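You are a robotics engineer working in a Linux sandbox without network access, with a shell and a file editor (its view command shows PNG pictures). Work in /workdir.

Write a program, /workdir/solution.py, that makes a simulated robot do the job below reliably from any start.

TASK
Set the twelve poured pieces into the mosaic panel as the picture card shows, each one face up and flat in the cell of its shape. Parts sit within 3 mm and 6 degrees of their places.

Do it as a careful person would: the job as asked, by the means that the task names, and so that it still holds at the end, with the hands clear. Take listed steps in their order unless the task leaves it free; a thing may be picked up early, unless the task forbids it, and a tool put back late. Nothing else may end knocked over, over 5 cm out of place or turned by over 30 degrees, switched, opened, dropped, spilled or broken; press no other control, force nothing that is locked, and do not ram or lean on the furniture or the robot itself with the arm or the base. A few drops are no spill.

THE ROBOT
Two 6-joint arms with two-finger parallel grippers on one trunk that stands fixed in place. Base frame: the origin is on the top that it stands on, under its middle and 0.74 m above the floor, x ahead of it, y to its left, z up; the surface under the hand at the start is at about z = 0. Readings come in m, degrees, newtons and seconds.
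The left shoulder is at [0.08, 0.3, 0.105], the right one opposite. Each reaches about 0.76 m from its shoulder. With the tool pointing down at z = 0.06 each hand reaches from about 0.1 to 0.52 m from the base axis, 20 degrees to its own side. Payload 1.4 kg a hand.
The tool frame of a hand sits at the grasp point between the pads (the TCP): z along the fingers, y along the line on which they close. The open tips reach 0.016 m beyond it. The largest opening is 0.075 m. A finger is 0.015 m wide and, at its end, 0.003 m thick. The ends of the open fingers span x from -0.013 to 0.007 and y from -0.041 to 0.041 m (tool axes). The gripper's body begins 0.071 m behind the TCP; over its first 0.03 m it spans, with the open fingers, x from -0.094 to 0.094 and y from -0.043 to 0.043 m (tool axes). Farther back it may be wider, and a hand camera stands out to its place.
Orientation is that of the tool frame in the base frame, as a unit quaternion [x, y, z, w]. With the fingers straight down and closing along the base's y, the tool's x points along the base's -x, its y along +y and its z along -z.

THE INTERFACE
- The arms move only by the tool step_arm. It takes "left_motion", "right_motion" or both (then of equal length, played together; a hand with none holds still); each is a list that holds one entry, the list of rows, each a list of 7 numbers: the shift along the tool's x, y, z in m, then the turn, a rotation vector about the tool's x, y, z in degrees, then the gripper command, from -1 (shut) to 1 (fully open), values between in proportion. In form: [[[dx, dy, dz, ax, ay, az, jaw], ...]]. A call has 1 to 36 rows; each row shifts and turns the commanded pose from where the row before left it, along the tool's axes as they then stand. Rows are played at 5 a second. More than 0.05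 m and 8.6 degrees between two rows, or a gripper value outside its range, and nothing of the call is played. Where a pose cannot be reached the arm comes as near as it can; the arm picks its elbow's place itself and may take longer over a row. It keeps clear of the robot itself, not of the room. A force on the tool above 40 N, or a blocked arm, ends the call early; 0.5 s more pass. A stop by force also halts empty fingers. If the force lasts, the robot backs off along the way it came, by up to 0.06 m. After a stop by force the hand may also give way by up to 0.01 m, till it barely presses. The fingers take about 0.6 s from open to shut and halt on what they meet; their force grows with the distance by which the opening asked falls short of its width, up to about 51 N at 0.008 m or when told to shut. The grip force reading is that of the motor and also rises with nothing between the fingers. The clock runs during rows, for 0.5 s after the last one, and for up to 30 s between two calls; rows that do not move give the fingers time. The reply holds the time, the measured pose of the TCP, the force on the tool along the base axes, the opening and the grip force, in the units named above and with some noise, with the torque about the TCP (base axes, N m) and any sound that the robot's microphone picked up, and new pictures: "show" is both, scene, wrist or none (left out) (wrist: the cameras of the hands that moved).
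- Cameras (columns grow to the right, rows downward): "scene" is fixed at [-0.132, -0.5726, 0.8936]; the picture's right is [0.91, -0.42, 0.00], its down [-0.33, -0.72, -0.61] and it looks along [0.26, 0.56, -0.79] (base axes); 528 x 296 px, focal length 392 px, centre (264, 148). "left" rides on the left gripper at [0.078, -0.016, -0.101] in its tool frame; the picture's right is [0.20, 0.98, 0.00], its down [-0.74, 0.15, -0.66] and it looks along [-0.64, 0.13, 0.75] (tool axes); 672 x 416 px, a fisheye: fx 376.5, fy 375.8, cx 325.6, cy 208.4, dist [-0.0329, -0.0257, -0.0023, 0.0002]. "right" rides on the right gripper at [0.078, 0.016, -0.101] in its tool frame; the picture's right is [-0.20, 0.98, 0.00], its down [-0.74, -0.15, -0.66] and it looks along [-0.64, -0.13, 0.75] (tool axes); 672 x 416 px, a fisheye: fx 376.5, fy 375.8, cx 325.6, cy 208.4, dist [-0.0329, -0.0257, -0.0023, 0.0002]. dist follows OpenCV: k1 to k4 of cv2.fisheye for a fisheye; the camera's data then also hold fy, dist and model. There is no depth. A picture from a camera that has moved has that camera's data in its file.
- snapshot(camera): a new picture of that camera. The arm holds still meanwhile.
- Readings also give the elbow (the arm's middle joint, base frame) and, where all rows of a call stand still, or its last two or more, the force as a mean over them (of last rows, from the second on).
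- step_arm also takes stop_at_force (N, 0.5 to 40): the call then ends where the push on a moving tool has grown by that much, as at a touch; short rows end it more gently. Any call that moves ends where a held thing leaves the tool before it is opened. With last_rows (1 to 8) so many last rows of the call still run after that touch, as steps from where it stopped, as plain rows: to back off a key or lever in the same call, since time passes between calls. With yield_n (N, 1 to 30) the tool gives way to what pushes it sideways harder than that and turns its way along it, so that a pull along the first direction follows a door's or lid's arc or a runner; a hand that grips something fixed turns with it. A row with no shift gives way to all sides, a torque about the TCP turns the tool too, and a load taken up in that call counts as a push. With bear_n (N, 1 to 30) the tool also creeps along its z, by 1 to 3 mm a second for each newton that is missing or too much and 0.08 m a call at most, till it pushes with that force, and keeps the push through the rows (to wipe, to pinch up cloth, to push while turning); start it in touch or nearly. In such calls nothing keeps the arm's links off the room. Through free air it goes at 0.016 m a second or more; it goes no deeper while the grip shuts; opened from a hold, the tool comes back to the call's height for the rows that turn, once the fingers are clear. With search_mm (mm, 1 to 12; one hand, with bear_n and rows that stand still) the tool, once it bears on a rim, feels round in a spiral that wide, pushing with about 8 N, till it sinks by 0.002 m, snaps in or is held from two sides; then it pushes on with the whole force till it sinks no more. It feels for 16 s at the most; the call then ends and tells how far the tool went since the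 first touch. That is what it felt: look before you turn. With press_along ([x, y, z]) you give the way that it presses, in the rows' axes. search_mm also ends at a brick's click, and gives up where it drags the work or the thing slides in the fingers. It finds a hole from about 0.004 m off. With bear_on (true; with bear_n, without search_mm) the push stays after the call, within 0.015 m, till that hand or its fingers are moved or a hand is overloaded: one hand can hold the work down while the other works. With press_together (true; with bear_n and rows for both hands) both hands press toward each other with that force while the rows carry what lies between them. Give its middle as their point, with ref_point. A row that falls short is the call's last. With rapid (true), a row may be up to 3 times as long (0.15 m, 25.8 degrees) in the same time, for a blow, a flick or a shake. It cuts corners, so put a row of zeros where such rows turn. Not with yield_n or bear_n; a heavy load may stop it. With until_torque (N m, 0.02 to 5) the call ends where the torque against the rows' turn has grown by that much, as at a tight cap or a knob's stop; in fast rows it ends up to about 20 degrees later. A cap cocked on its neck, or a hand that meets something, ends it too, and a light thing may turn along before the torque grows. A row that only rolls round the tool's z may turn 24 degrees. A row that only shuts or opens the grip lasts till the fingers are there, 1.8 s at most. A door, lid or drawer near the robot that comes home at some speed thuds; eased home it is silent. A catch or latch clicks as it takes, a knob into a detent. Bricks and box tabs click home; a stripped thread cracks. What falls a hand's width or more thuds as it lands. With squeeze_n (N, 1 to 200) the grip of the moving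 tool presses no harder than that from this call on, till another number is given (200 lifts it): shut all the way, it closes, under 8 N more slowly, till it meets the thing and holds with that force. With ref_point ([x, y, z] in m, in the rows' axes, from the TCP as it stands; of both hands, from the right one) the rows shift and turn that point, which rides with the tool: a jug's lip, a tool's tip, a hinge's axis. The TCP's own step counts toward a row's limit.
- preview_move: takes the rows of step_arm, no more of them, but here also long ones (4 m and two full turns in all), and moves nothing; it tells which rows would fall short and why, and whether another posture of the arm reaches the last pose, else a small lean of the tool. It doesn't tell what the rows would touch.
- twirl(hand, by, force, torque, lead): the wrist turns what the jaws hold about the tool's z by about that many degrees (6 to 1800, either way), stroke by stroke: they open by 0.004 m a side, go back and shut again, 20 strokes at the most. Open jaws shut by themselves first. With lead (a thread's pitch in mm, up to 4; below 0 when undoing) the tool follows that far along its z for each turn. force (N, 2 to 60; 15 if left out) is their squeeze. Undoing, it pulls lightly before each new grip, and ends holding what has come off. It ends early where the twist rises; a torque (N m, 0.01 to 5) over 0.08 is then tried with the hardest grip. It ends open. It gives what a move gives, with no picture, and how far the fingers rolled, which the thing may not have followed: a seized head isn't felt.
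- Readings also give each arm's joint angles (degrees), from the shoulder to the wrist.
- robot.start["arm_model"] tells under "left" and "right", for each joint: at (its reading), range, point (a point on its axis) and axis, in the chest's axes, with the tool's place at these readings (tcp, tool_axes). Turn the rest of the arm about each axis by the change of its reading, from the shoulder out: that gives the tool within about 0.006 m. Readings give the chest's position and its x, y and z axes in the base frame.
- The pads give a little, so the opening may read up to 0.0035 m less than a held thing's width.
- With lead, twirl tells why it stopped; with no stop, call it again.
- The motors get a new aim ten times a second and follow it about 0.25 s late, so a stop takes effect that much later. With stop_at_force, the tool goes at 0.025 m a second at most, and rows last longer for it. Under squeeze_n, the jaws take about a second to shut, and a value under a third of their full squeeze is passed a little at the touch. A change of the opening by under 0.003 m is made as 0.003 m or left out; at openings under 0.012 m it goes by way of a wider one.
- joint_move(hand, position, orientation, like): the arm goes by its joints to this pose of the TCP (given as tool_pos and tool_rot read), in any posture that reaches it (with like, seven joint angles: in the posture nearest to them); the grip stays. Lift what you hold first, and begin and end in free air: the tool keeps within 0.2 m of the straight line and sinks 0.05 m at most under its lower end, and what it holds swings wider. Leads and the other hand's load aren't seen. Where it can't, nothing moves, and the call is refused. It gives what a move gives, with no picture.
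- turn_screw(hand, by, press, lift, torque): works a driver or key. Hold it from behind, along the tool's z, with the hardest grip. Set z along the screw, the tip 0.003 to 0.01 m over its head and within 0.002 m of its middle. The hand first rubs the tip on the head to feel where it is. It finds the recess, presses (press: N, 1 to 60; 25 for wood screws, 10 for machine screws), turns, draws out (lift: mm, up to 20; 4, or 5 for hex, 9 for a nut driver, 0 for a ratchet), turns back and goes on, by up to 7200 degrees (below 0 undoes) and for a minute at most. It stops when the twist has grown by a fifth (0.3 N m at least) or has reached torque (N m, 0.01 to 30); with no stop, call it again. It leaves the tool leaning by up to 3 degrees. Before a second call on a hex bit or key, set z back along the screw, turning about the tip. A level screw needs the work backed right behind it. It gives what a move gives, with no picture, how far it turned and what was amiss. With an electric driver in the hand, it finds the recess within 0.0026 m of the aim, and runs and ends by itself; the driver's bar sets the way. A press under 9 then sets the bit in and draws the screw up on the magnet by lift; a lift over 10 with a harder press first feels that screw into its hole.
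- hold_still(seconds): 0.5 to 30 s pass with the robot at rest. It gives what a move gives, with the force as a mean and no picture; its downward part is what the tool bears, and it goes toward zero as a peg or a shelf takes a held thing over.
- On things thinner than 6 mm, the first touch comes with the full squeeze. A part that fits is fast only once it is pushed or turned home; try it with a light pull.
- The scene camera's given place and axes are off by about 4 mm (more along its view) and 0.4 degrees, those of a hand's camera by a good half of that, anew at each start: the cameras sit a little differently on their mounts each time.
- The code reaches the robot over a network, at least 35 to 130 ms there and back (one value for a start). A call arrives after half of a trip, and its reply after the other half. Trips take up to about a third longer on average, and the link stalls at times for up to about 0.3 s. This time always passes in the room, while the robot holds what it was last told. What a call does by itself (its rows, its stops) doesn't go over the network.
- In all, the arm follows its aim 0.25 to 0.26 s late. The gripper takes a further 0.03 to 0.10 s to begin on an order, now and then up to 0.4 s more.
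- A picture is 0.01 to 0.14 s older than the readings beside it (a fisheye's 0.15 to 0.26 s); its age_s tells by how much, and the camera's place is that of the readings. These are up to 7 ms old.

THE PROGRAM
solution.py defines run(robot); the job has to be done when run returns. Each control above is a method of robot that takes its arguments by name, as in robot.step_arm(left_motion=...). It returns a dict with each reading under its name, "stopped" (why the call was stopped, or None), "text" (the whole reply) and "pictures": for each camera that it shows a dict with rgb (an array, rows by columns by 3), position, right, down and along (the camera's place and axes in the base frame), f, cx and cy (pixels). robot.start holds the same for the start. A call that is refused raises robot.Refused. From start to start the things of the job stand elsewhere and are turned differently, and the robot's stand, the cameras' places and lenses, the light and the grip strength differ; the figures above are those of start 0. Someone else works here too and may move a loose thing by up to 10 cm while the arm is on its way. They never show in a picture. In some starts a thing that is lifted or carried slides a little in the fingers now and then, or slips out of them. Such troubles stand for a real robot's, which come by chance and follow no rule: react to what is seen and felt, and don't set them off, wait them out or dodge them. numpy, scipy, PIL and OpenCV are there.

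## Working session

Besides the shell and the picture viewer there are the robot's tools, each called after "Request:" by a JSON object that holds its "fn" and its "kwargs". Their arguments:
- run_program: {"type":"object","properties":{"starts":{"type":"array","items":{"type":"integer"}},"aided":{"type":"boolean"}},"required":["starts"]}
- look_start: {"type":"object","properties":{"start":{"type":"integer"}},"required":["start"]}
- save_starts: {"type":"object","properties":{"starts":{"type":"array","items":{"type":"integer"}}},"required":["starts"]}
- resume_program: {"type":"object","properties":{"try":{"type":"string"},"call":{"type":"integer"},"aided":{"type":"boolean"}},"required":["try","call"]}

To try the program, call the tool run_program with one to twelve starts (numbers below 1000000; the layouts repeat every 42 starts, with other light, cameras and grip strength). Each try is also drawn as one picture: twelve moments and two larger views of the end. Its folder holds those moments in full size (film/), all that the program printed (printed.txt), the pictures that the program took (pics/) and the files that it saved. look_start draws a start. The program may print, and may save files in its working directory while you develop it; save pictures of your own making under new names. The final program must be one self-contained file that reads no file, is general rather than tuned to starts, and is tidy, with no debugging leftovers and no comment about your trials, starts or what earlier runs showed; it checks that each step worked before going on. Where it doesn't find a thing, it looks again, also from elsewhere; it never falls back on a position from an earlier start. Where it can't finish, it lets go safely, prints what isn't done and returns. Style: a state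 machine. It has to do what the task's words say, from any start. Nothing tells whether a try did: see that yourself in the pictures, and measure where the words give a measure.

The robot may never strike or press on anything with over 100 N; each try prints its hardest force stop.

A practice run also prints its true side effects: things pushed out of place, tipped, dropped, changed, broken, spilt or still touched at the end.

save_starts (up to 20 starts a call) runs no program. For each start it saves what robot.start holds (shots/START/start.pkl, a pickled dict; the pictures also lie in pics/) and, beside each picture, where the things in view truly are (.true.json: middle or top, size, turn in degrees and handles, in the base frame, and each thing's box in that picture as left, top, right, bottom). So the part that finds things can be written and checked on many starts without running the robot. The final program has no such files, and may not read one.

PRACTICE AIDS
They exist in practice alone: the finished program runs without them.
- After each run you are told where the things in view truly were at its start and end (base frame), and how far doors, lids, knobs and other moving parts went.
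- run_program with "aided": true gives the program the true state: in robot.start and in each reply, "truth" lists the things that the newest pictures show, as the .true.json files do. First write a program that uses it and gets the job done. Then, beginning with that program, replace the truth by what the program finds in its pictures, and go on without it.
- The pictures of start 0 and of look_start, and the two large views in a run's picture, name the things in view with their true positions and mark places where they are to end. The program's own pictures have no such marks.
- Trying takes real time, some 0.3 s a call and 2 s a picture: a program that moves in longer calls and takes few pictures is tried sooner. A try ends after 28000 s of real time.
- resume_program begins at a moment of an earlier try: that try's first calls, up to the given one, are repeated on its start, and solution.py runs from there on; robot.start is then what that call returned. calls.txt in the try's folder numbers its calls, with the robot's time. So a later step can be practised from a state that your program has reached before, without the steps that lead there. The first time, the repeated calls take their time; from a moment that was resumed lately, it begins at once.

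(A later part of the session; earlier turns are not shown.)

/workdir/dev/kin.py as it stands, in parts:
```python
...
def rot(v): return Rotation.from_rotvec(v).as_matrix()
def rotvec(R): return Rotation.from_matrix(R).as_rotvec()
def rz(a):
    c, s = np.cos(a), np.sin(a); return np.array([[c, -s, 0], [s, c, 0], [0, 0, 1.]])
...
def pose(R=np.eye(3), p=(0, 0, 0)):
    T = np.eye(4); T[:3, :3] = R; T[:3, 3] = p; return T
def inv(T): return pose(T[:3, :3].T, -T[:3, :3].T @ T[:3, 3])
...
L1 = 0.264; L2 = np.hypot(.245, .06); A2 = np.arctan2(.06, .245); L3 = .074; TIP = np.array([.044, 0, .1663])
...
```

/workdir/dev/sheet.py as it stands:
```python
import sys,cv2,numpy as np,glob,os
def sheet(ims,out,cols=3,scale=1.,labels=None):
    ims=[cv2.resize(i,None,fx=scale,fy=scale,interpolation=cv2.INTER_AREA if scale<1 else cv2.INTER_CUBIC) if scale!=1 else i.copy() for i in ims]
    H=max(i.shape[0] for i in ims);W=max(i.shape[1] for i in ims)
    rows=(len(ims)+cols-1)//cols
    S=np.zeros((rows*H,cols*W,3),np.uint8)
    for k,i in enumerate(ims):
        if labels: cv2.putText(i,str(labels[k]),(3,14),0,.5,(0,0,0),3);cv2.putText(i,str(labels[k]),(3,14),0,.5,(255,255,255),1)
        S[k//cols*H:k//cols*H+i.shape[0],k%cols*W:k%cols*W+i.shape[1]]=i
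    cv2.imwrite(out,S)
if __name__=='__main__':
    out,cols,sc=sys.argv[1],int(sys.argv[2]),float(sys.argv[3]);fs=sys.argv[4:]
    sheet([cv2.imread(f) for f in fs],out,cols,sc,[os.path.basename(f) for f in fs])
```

View /tmp/a.png

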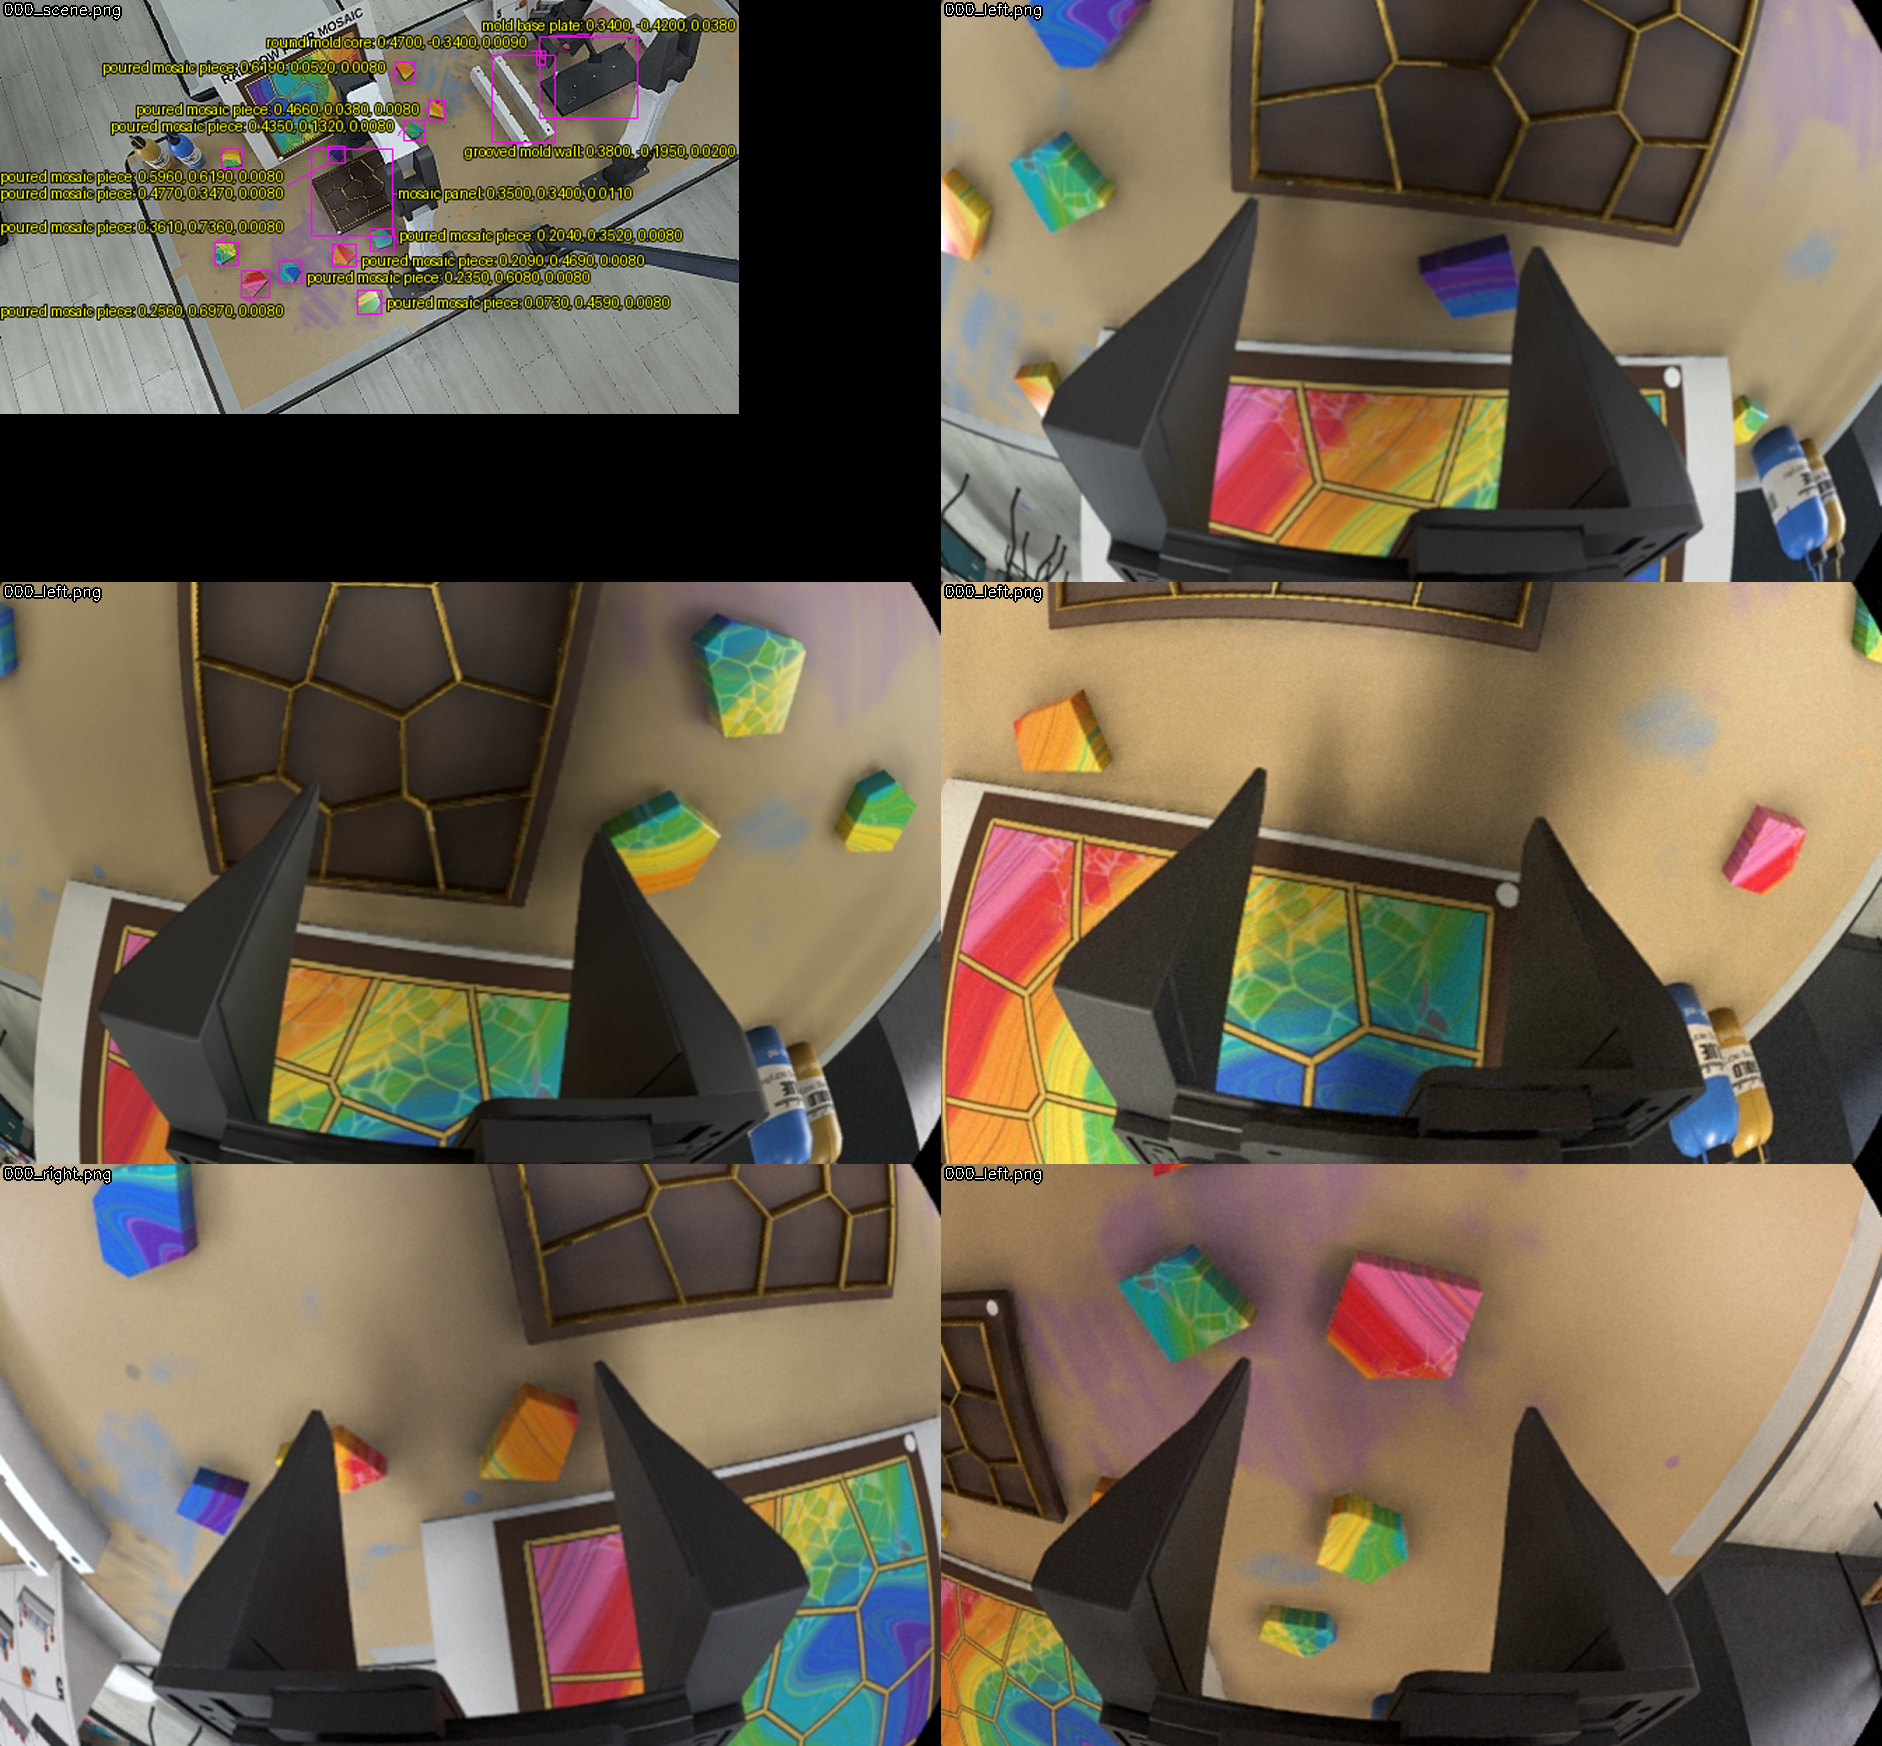

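```bash
cd /workdir; cat > dev/cam.py <<'E'
import numpy as np, cv2, pickle, json
from kin import *
class Cam:
    def __init__(s,p):
        s.f=np.array([p['f'],p.get('fy',p['f'])]);s.c=np.array([p['cx'],p['cy']]);s.k=p.get('dist') if p.get('model')=='fisheye' else None
        R=np.array([p['right'],p['down'],p['along']]).T;u,_,v=np.linalg.svd(R)
        s.T=pose(u@v,p['position']);s.rgb=p.get('rgb')
    def proj(s,X):
        if s.k is None: return X[...,:2]/X[...,2:]*s.f+s.c
        r=np.hypot(X[...,0],X[...,1])+1e-12;t=np.arctan2(r,X[...,2]);t2=t*t;k=s.k
        td=t*(1+t2*(k[0]+t2*(k[1]+t2*(k[2]+t2*k[3]))));td=np.where(t>1.25,td+5,td)
        return X[...,:2]*(td/r)[...,None]*s.f+s.c
    def rays(s,uv):
        m=(np.asarray(uv,float)-s.c)/s.f
        if s.k is None:
            d=np.concatenate([m,np.ones(m.shape[:-1]+(1,))],-1);return d/np.linalg.norm(d,axis=-1,keepdims=True)
        td=np.hypot(m[...,0],m[...,1])+1e-12;t=td.copy();k=s.k
        for _ in range(12):
            t2=t*t;t=np.minimum(td/(1+t2*(k[0]+t2*(k[1]+t2*(k[2]+t2*k[3])))),1.4)
        return np.concatenate([m*(np.sin(t)/td)[...,None],np.cos(t)[...,None]],-1)
def apply(T,X): return X@T[:3,:3].T+T[:3,3]
def topview(c,T_co,z,xr,yr,res):
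    xs=np.arange(xr[0],xr[1],res);ys=np.arange(yr[1],yr[0],-res)
    X=np.stack([*np.meshgrid(xs,ys),np.full((len(ys),len(xs)),z)],-1)
    uv=c.proj(apply(T_co,X)).astype(np.float32)
    return cv2.remap(c.rgb,uv[...,0],uv[...,1],cv2.INTER_CUBIC)
def pics(run):
    log=pickle.load(open(run+'/log.pkl','rb'));out=[]
    for i,(n,kw,o) in enumerate(log):
        for h,p in o.get('pictures',{}).items(): out.append((i,h,Cam(p),o))
    return out
E
cd dev; cat > t.py <<'E'
from cam import *
from sheet import sheet
P=[p for p in pics('../runs/004_start0') if p[1]=='left'][1:10]
Tp=pose(rz(np.radians(-175)),[.289,.038,0])
ims=[]
for i,h,c,o in P:
    im=topview(c,inv(c.T)@Tp,.011,(-.14,.14),(-.11,.11),.0005)[...,::-1].copy()
    cv2.rectangle(im,(56,46),(504,394),(0,255,0));ims.append(im)
sheet(ims,'/tmp/a.png',3,1,[p[0] for p in P])
E
python3 t.py
```

```text
(no output)
```

View /tmp/a.png

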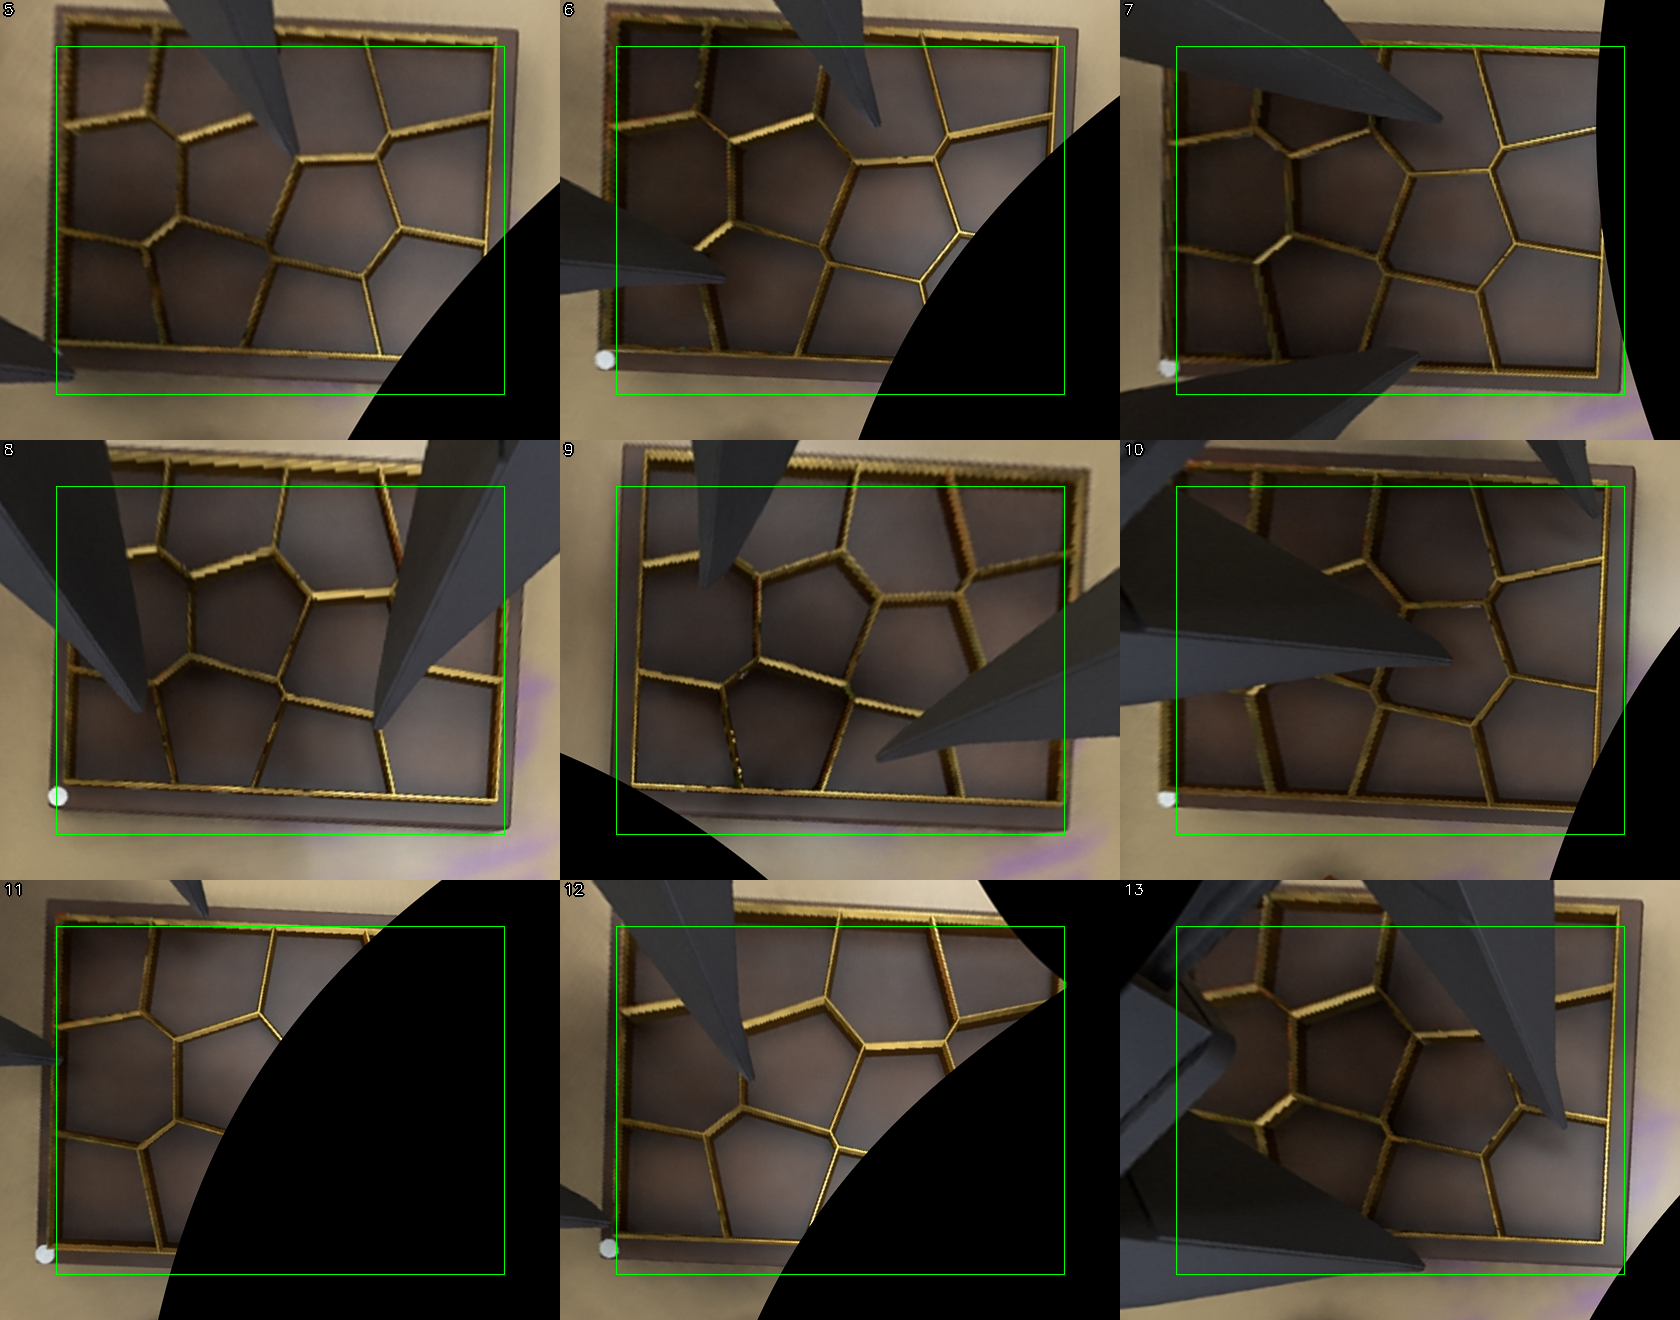

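```bash
cd /workdir/dev; cat > t.py <<'E'
from cam import *
from sheet import sheet
P=[p for p in pics('../runs/004_start0') if p[1]=='left']
rg=[P[6][2].rgb,P[8][2].rgb,cv2.imread('../shots/30/pics/000_left.png')[...,::-1],cv2.imread('../shots/29/pics/000_left.png')[...,::-1],cv2.imread('../shots/39/pics/000_right.png')[...,::-1]]
ims=[]
for r in rg:
    f=cv2.GaussianBlur(r.astype(np.float32),(0,0),.7);L=np.log(f+8)
    g=(L[...,0]+L[...,1])/2-L[...,2]
    ims+=[r[...,::-1].copy(),cv2.cvtColor(np.clip(g*220+30,0,255).astype(np.uint8),cv2.COLOR_GRAY2BGR)]
sheet(ims[:8],'/tmp/a.png',2,1.1)
c=P[8][2].rgb[...,::-1]
sheet([c[0:110,180:330],c[100:210,220:370],P[6][2].rgb[...,::-1][80:190,170:320],P[6][2].rgb[...,::-1][100:210,300:450]],'/tmp/b.png',2,5)
E
python3 t.py
```

```text
(no output)
```

View /tmp/a.png

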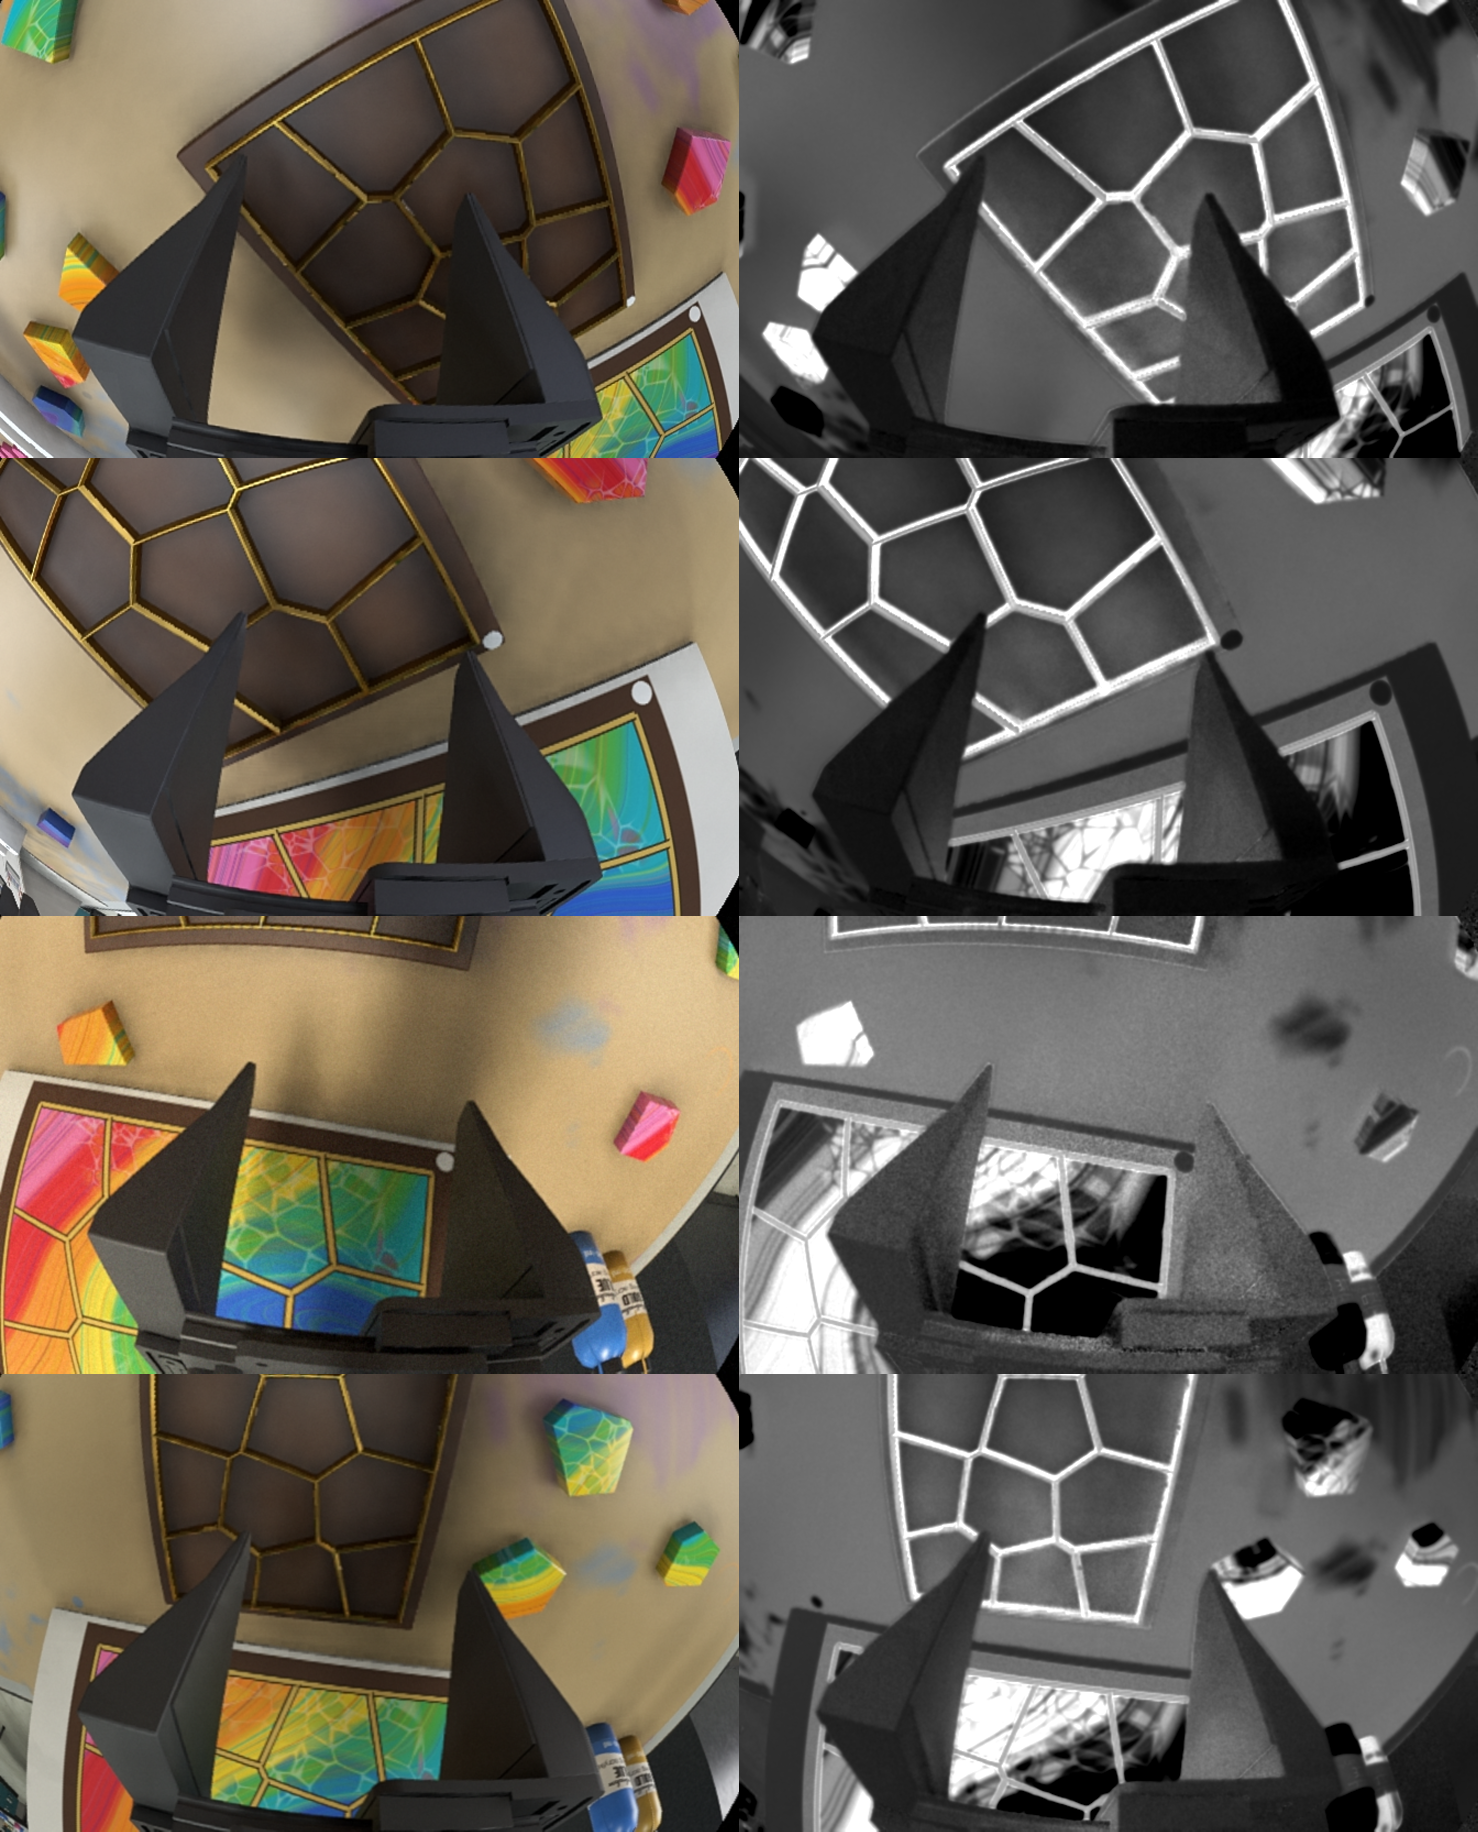

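View /tmp/b.png

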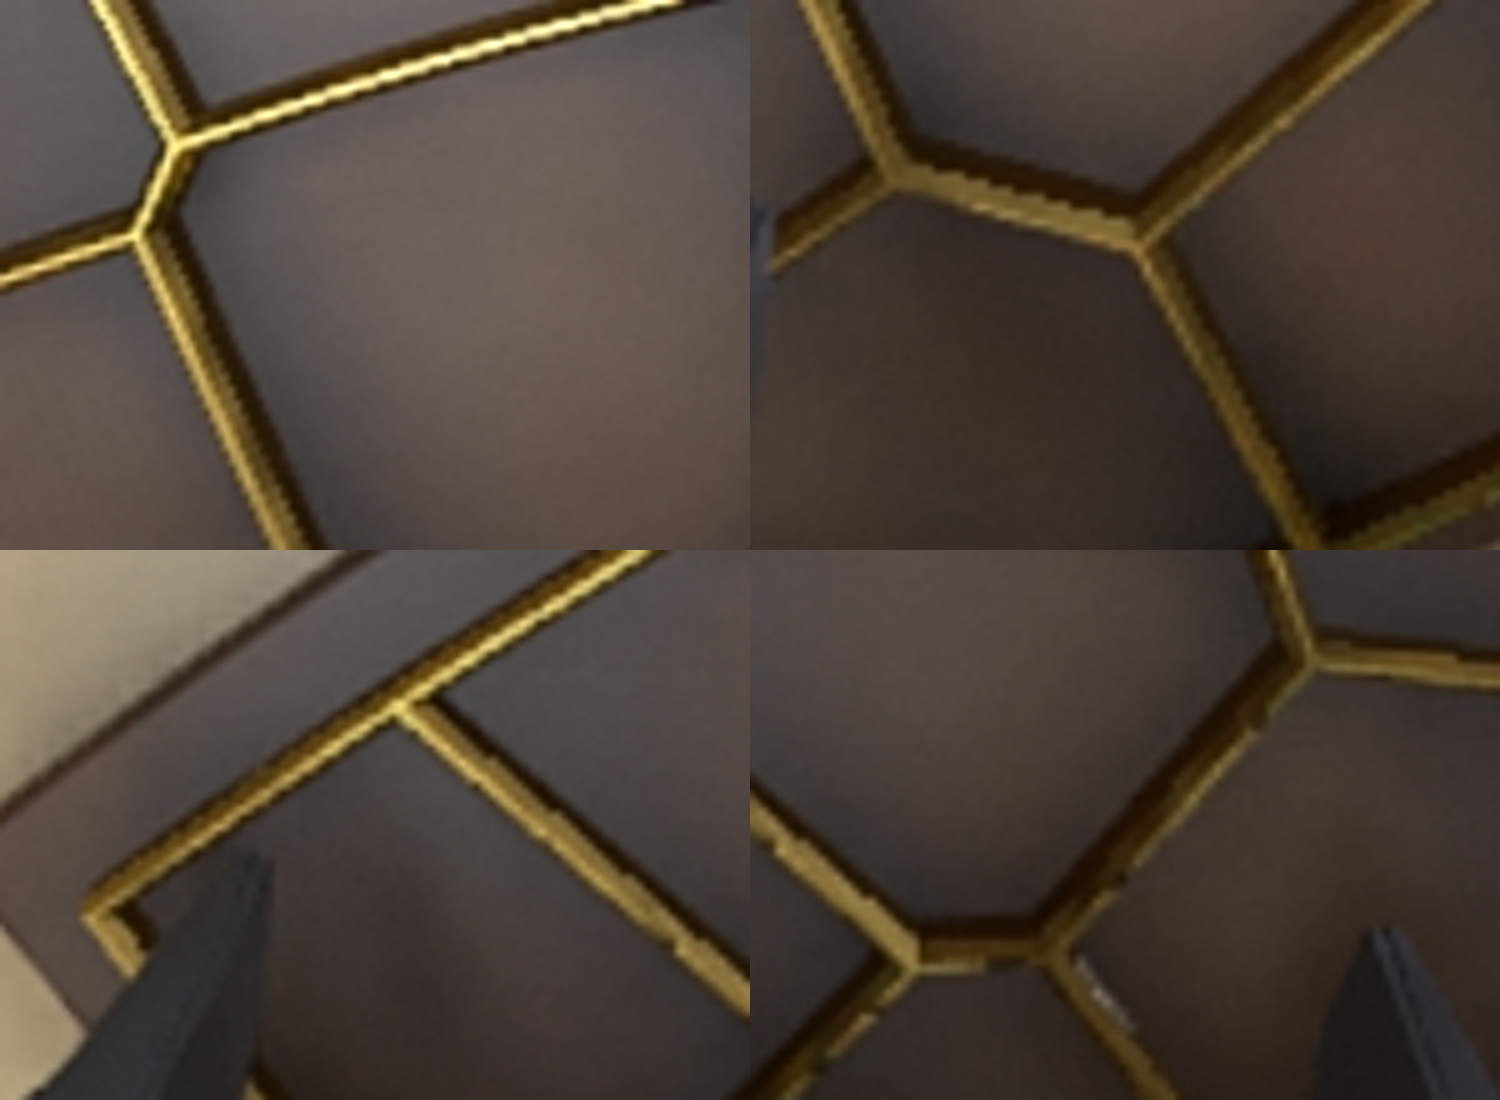

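```bash
cd /workdir/dev; cat > fitpanel.py <<'E'
from cam import *
from sheet import sheet
from scipy.optimize import least_squares
from scipy.ndimage import map_coordinates, gaussian_filter1d
np.set_printoptions(precision=2,suppress=True,linewidth=160)
N=dict(B0=(58,342),B1=(166,343),B2=(246,347),B3=(381,356),B4=(482,358),R2=(486,243),R1=(491,116),A4=(497,40),A3=(366,36),A2=(274,29),A1=(160,22),A0=(68,18),L1=(66,126),L2=(62,231),
a=(148,111),b=(181,139),c=(181,218),d=(147,246),e=(259,115),f=(298,159),g=(378,157),h=(390,134),i=(400,230),j=(364,275),k=(276,260),l=(270,245))
names=list(N)
CELLS=['B0 B1 d L2','B1 B2 k l c d','B2 B3 j k','B3 B4 R2 i j','L2 d c b a L1','c l f e b','l k j i g f','i R2 R1 h g','L1 a A1 A0','a b e A2 A1','e f g h A3 A2','h R1 A4 A3']
CELLS=[[names.index(n) for n in c.split()] for c in CELLS]
EDG=sorted({tuple(sorted((c[i],c[i-1]))) for c in CELLS for i in range(len(c))})
hx,hy=.102,.077
H=cv2.getPerspectiveTransform(np.float32([N['B0'],N['B4'],N['A4'],N['A0']]),np.float32([[-hx,-hy],[hx,-hy],[hx,hy],[-hx,hy]]))
V0=cv2.perspectiveTransform(np.float32([list(N.values())]),H)[0].astype(float)
def verts(v):
    V=v[2:].reshape(-1,2).copy()
    for i,n in enumerate(names):
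        if n[0]=='B': V[i,1]=-v[1]
        if n[0]=='A': V[i,1]=v[1]
        if n[0]=='L' or n in('A0','B0'): V[i,0]=-v[0]
        if n[0]=='R' or n in('A4','B4'): V[i,0]=v[0]
    return V
def gold(rgb):
    L=np.log(cv2.GaussianBlur(rgb.astype(np.float32),(0,0),.6)+8);return np.clip((L[...,0]+L[...,1])/2-L[...,2],0,.95),L.mean(-1)
def samples():
    E=[];t=[]
    for k,(a,b) in enumerate(EDG):
        l=np.linalg.norm(V0[a]-V0[b]);n=int((l-.010)/.002)
        for s in (np.linspace(.005,l-.005,n) if n>1 else [l/2]): E.append((a,b));t.append(s/l)
    return np.array(E),np.array(t)
SE,St=samples()
def ribgeom(c,T,V,sec):
    A,B=V[SE[:,0]],V[SE[:,1]];P=A+(B-A)*St[:,None];d=(B-A)/np.linalg.norm(B-A,axis=1)[:,None];n=np.c_[-d[:,1],d[:,0]]
    z0,w,z1,w2,z2=sec
    prof=np.array([[-w,z0],[-w,z1],[-w2,z2],[w2,z2],[w,z1],[w,z0]])
    X=np.concatenate([P[:,None]+n[:,None]*prof[None,:,:1],np.broadcast_to(prof[None,:,1:],(len(P),6,1))],-1)
    uv=c.proj(apply(T,X));u2=c.proj(apply(T,X[:,2]+np.c_[d,0*St]*.001))
    tg=u2-uv[:,2];tg/=np.linalg.norm(tg,axis=1)[:,None]
    return uv,np.c_[-tg[:,1],tg[:,0]]
def basegeom(c,T,z0):
    C=np.array([[-1,-1],[1,-1],[1,1],[-1,1.]])*[.112,.087];P=[];D=[]
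    for i in range(4):
        for s in np.linspace(.04,.96,40): P.append(C[i-1]+(C[i]-C[i-1])*s);D.append((C[i]-C[i-1])/np.linalg.norm(C[i]-C[i-1]))
    P=np.array(P);D=np.array(D);n=np.c_[D[:,1],-D[:,0]];eye=inv(T)[:3,3]
    front=((eye[:2]-P)*n).sum(1)>0
    X=np.c_[P,np.where(front,0,z0)];uv=c.proj(apply(T,X));u2=c.proj(apply(T,X+np.c_[D,0*D[:,0]]*.001));u3=c.proj(apply(T,X+np.c_[n,0*D[:,0]]*.001))
    tg=u2-uv;tg/=np.linalg.norm(tg,axis=1)[:,None];nn=np.c_[-tg[:,1],tg[:,0]];nn*=np.sign(((u3-uv)*nn).sum(1))[:,None]
    return uv,nn
def prof(img,p,n,s):
    q=p[:,None]+n[:,None]*s[None,:,None]
    return map_coordinates(img,[q[...,1],q[...,0]],order=1,cval=np.nan)
def meas(c,G,L,T,V,sec,rng):
    uv,n=ribgeom(c,T,V,sec);o=(uv*n[:,None]).sum(-1);lo,hi=o.min(1),o.max(1)
    mid=uv.mean(1);mid+=n*((lo+hi)/2-(mid*n).sum(1))[:,None];w=(hi-lo)/2
    s=np.arange(-40,40.01,.25);D=gaussian_filter1d(np.nan_to_num(prof(G,mid,n,s),nan=0),2,order=1,axis=1)*4
    inside=(mid[:,0]>12)&(mid[:,0]<660)&(mid[:,1]>12)&(mid[:,1]<404)
    sh=np.arange(-rng,rng+.01,.25)
    f=lambda x:map_coordinates(D,[np.broadcast_to(np.arange(len(D))[:,None],x.shape),(x+40)*4],order=1)
    sc=np.minimum(f(sh[None]-w[:,None]),-f(sh[None]+w[:,None]));k=sc.argmax(1);best=sh[k]
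    e=np.arange(-1.5,1.51,.1)
    a=f(best[:,None]-w[:,None]+e);b=-f(best[:,None]+w[:,None]+e)
    ok=inside&(a.max(1)>.1)&(b.max(1)>.1)
    m=(mid*n).sum(1)
    rib=(ok,n,m+best-w+e[a.argmax(1)],m+best+w+e[b.argmax(1)])
    uv,n=basegeom(c,T,sec[0]);s=np.arange(-rng-2,rng+2.01,.25);D=gaussian_filter1d(prof(np.exp(L),uv,n,s),2,order=1,axis=1)*4
    ok=np.isfinite(D).all(1);D=np.nan_to_num(D);ok&=D.max(1)>12
    return rib,(ok,n,(uv*n).sum(1)+s[D.argmax(1)])
def resid(c,T,V,sec,M,bias=(0,0)):
    (ok,n,a,b),(ok2,n2,e)=M
    uv,_=ribgeom(c,T,V,sec);o=(uv*n[:,None]).sum(-1)
    uv2,_=basegeom(c,T,sec[0])
    return np.r_[(o.min(1)-bias[0]-a)[ok],(o.max(1)+bias[0]-b)[ok],((uv2*n2).sum(1)+bias[1]-e)[ok2]]
def upd(T,x): return T@pose(rot(x[:3]),x[3:])
if __name__=='__main__':
    P=[p for p in pics('../runs/004_start0') if p[1]=='left'][1:12]
    Tp=pose(rz(np.radians(-175)),[.289,.038,0]);C=[p[2] for p in P];GL=[gold(c.rgb) for c in C]
    v=np.r_[hx,hy,V0.ravel()];sec=np.array([.005,.0012,.009,.0005,.011])
    Ts=[]
    for c,(G,L) in zip(C,GL):
        T=inv(c.T)@Tp@pose(rz(np.radians(-2.5)),[0,.012,0]);V=verts(v)
        Gb=cv2.GaussianBlur((G>.7).astype(np.float32),(0,0),3);best=(-1,)
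        for dx in np.arange(-.012,.0121,.002):
            for dy in np.arange(-.012,.0121,.002):
                for dz in (-.008,-.004,0,.004):
                    T2=T@pose(p=[dx,dy,dz]);A,B=V[SE[:,0]],V[SE[:,1]];uv=c.proj(apply(T2,np.c_[A+(B-A)*St[:,None],St*0+.009]))
                    s=map_coordinates(Gb,uv.T[::-1],order=1).sum()
                    if s>best[0]: best=(s,T2)
        T=best[1]
        for rng in (12,10,8,6,4):
            M=meas(c,G,L,T,V,sec,rng);T=upd(T,least_squares(lambda x:resid(c,upd(T,x),V,sec,M),np.zeros(6),loss='cauchy',f_scale=rng/4,x_scale=[.01]*3+[.001]*3).x)
        Ts.append(T)
    bias=np.zeros(2)
    for rng in (6,4,3,2,2):
        Ms=[meas(c,G,L,T,verts(v),sec,rng) for c,(G,L),T in zip(C,GL,Ts)]
        nv=len(v)
        def F(x):
            V=verts(v+x[:nv]*.001);s=sec+x[nv:nv+5]*.001;b=x[nv+5:nv+7];xs=x[nv+7:].reshape(-1,6)*([.01]*3+[.001]*3)
            return np.concatenate([resid(c,upd(T,y),V,s,M,b) for c,T,y,M in zip(C,Ts,xs,Ms)]+[x[:nv+7]*.05])
        r=least_squares(F,np.zeros(nv+7+6*len(C)),loss='cauchy',f_scale=rng/5,max_nfev=12);x=r.x
        v=v+x[:nv]*.001;sec=sec+x[nv:nv+5]*.001;bias=x[nv+5:nv+7];Ts=[upd(T,y*([.01]*3+[.001]*3)) for T,y in zip(Ts,x[nv+7:].reshape(-1,6))]
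        print(rng,len(r.fun),np.median(abs(r.fun)),v[:2]*1000,sec*1000,bias)
    V=verts(v);print(dict(zip(names,(V*1000).round(2).tolist())))
    pickle.dump((V,sec,Ts),open('panel.pkl','wb'))
    ims=[]
    for p,c,T in zip(P,C,Ts):
        W=Tp@inv(T);print(p[0],'cam err mm',1000*(W[:3,3]-c.T[:3,3]),'deg',np.degrees(rotvec(W[:3,:3]@c.T[:3,:3].T)))
        im=cv2.resize(c.rgb[...,::-1],None,fx=2,fy=2);uv,n=ribgeom(c,T,V,sec)
        for q in np.r_[uv[:,[0,5]].reshape(-1,2),basegeom(c,T,sec[0])[0]]: cv2.circle(im,tuple((q*2+.5).round().astype(int).tolist()),1,(0,255,0),-1)
        for q in uv[:,2:4].mean(1): cv2.circle(im,tuple((q*2+.5).round().astype(int).tolist()),1,(0,0,255),-1)
        ims.append(im)
    sheet([ims[5],ims[7]],'/tmp/a.png',1)
E
time python3 fitpanel.py
```

```text
6 8724 0.47318431138701555 [100.9   75.92] [ 6.02  1.72 10.23 -0.03 13.49] [-0.69 -0.15]
4 8681 0.30107511834455636 [99.57 74.68] [16.7   1.3  22.14 -0.66 23.18] [ 0.01 -2.32]
3 8724 0.28651728988307923 [99.53 74.64] [16.89  1.2  22.27 -0.68 22.39] [ 0.21 -2.44]
2 8711 0.27619574099691135 [99.46 74.59] [18.    1.14 23.18 -0.68 22.39] [ 0.38 -2.67]
2 8682 0.2923914903210516 [99.5  74.65] [18.74  1.2  23.75 -0.68 22.39] [ 0.3  -2.56]
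{'B0': [-99.5, -74.65], 'B1': [-49.11, -74.65], 'B2': [-12.88, -74.65], 'B3': [52.69, -74.65], 'B4': [99.5, -74.65], 'R2': [99.5, -19.19], 'R1': [99.5, 41.26], 'A4': [99.5, 74.65], 'A3': [37.87, 74.65], 'A2': [-3.26, 74.65], 'A1': [-57.4, 74.65], 'A0': [-99.5, 74.65], 'L1': [-99.5, 25.92], 'L2': [-99.5, -22.67], 'a': [-61.94, 34.1], 'b': [-45.93, 22.23], 'c': [-44.56, -13.98], 'd': [-60.56, -27.79], 'e': [-8.72, 35.95], 'f': [10.14, 15.56], 'g': [46.49, 19.15], 'h': [52.24, 29.35], 'i': [59.34, -14.12], 'j': [42.48, -37.42], 'k': [0.28, -30.67], 'l': [-3.61, -23.92]}
5 cam err mm [-2.04 -0.2  -1.3 ] deg [0.76 0.2  2.77]
6 cam err mm [-0.41  1.39 -0.56] deg [1.07 0.37 2.7 ]
7 cam err mm [ 1.54 -2.31 -3.42] deg [ 1.76 -0.02  2.23]
8 cam err mm [-2.81  3.43 -1.36] deg [ 0.76 -0.14  2.7 ]
9 cam err mm [-3.37  5.91 -2.29] deg [0.78 0.71 2.42]
10 cam err mm [ 1.5   0.16 -2.56] deg [ 1.57 -0.22  2.72]
11 cam err mm [-1.82 -0.16 -1.52] deg [1.2  0.09 2.52]
12 cam err mm [-2.27  0.5   0.26] deg [0.66 0.56 2.45]
13 cam err mm [ 0.29  0.4  -1.8 ] deg [ 1.18 -0.27  2.75]
14 cam err mm [ 0.96 -1.63  0.89] deg [0.35 0.51 2.38]
15 cam err mm [ 0.76 -0.66  2.55] deg [0.11 0.94 2.62]
real	1m58.637s
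user	2m8.679s
sys	0m0.435s
```

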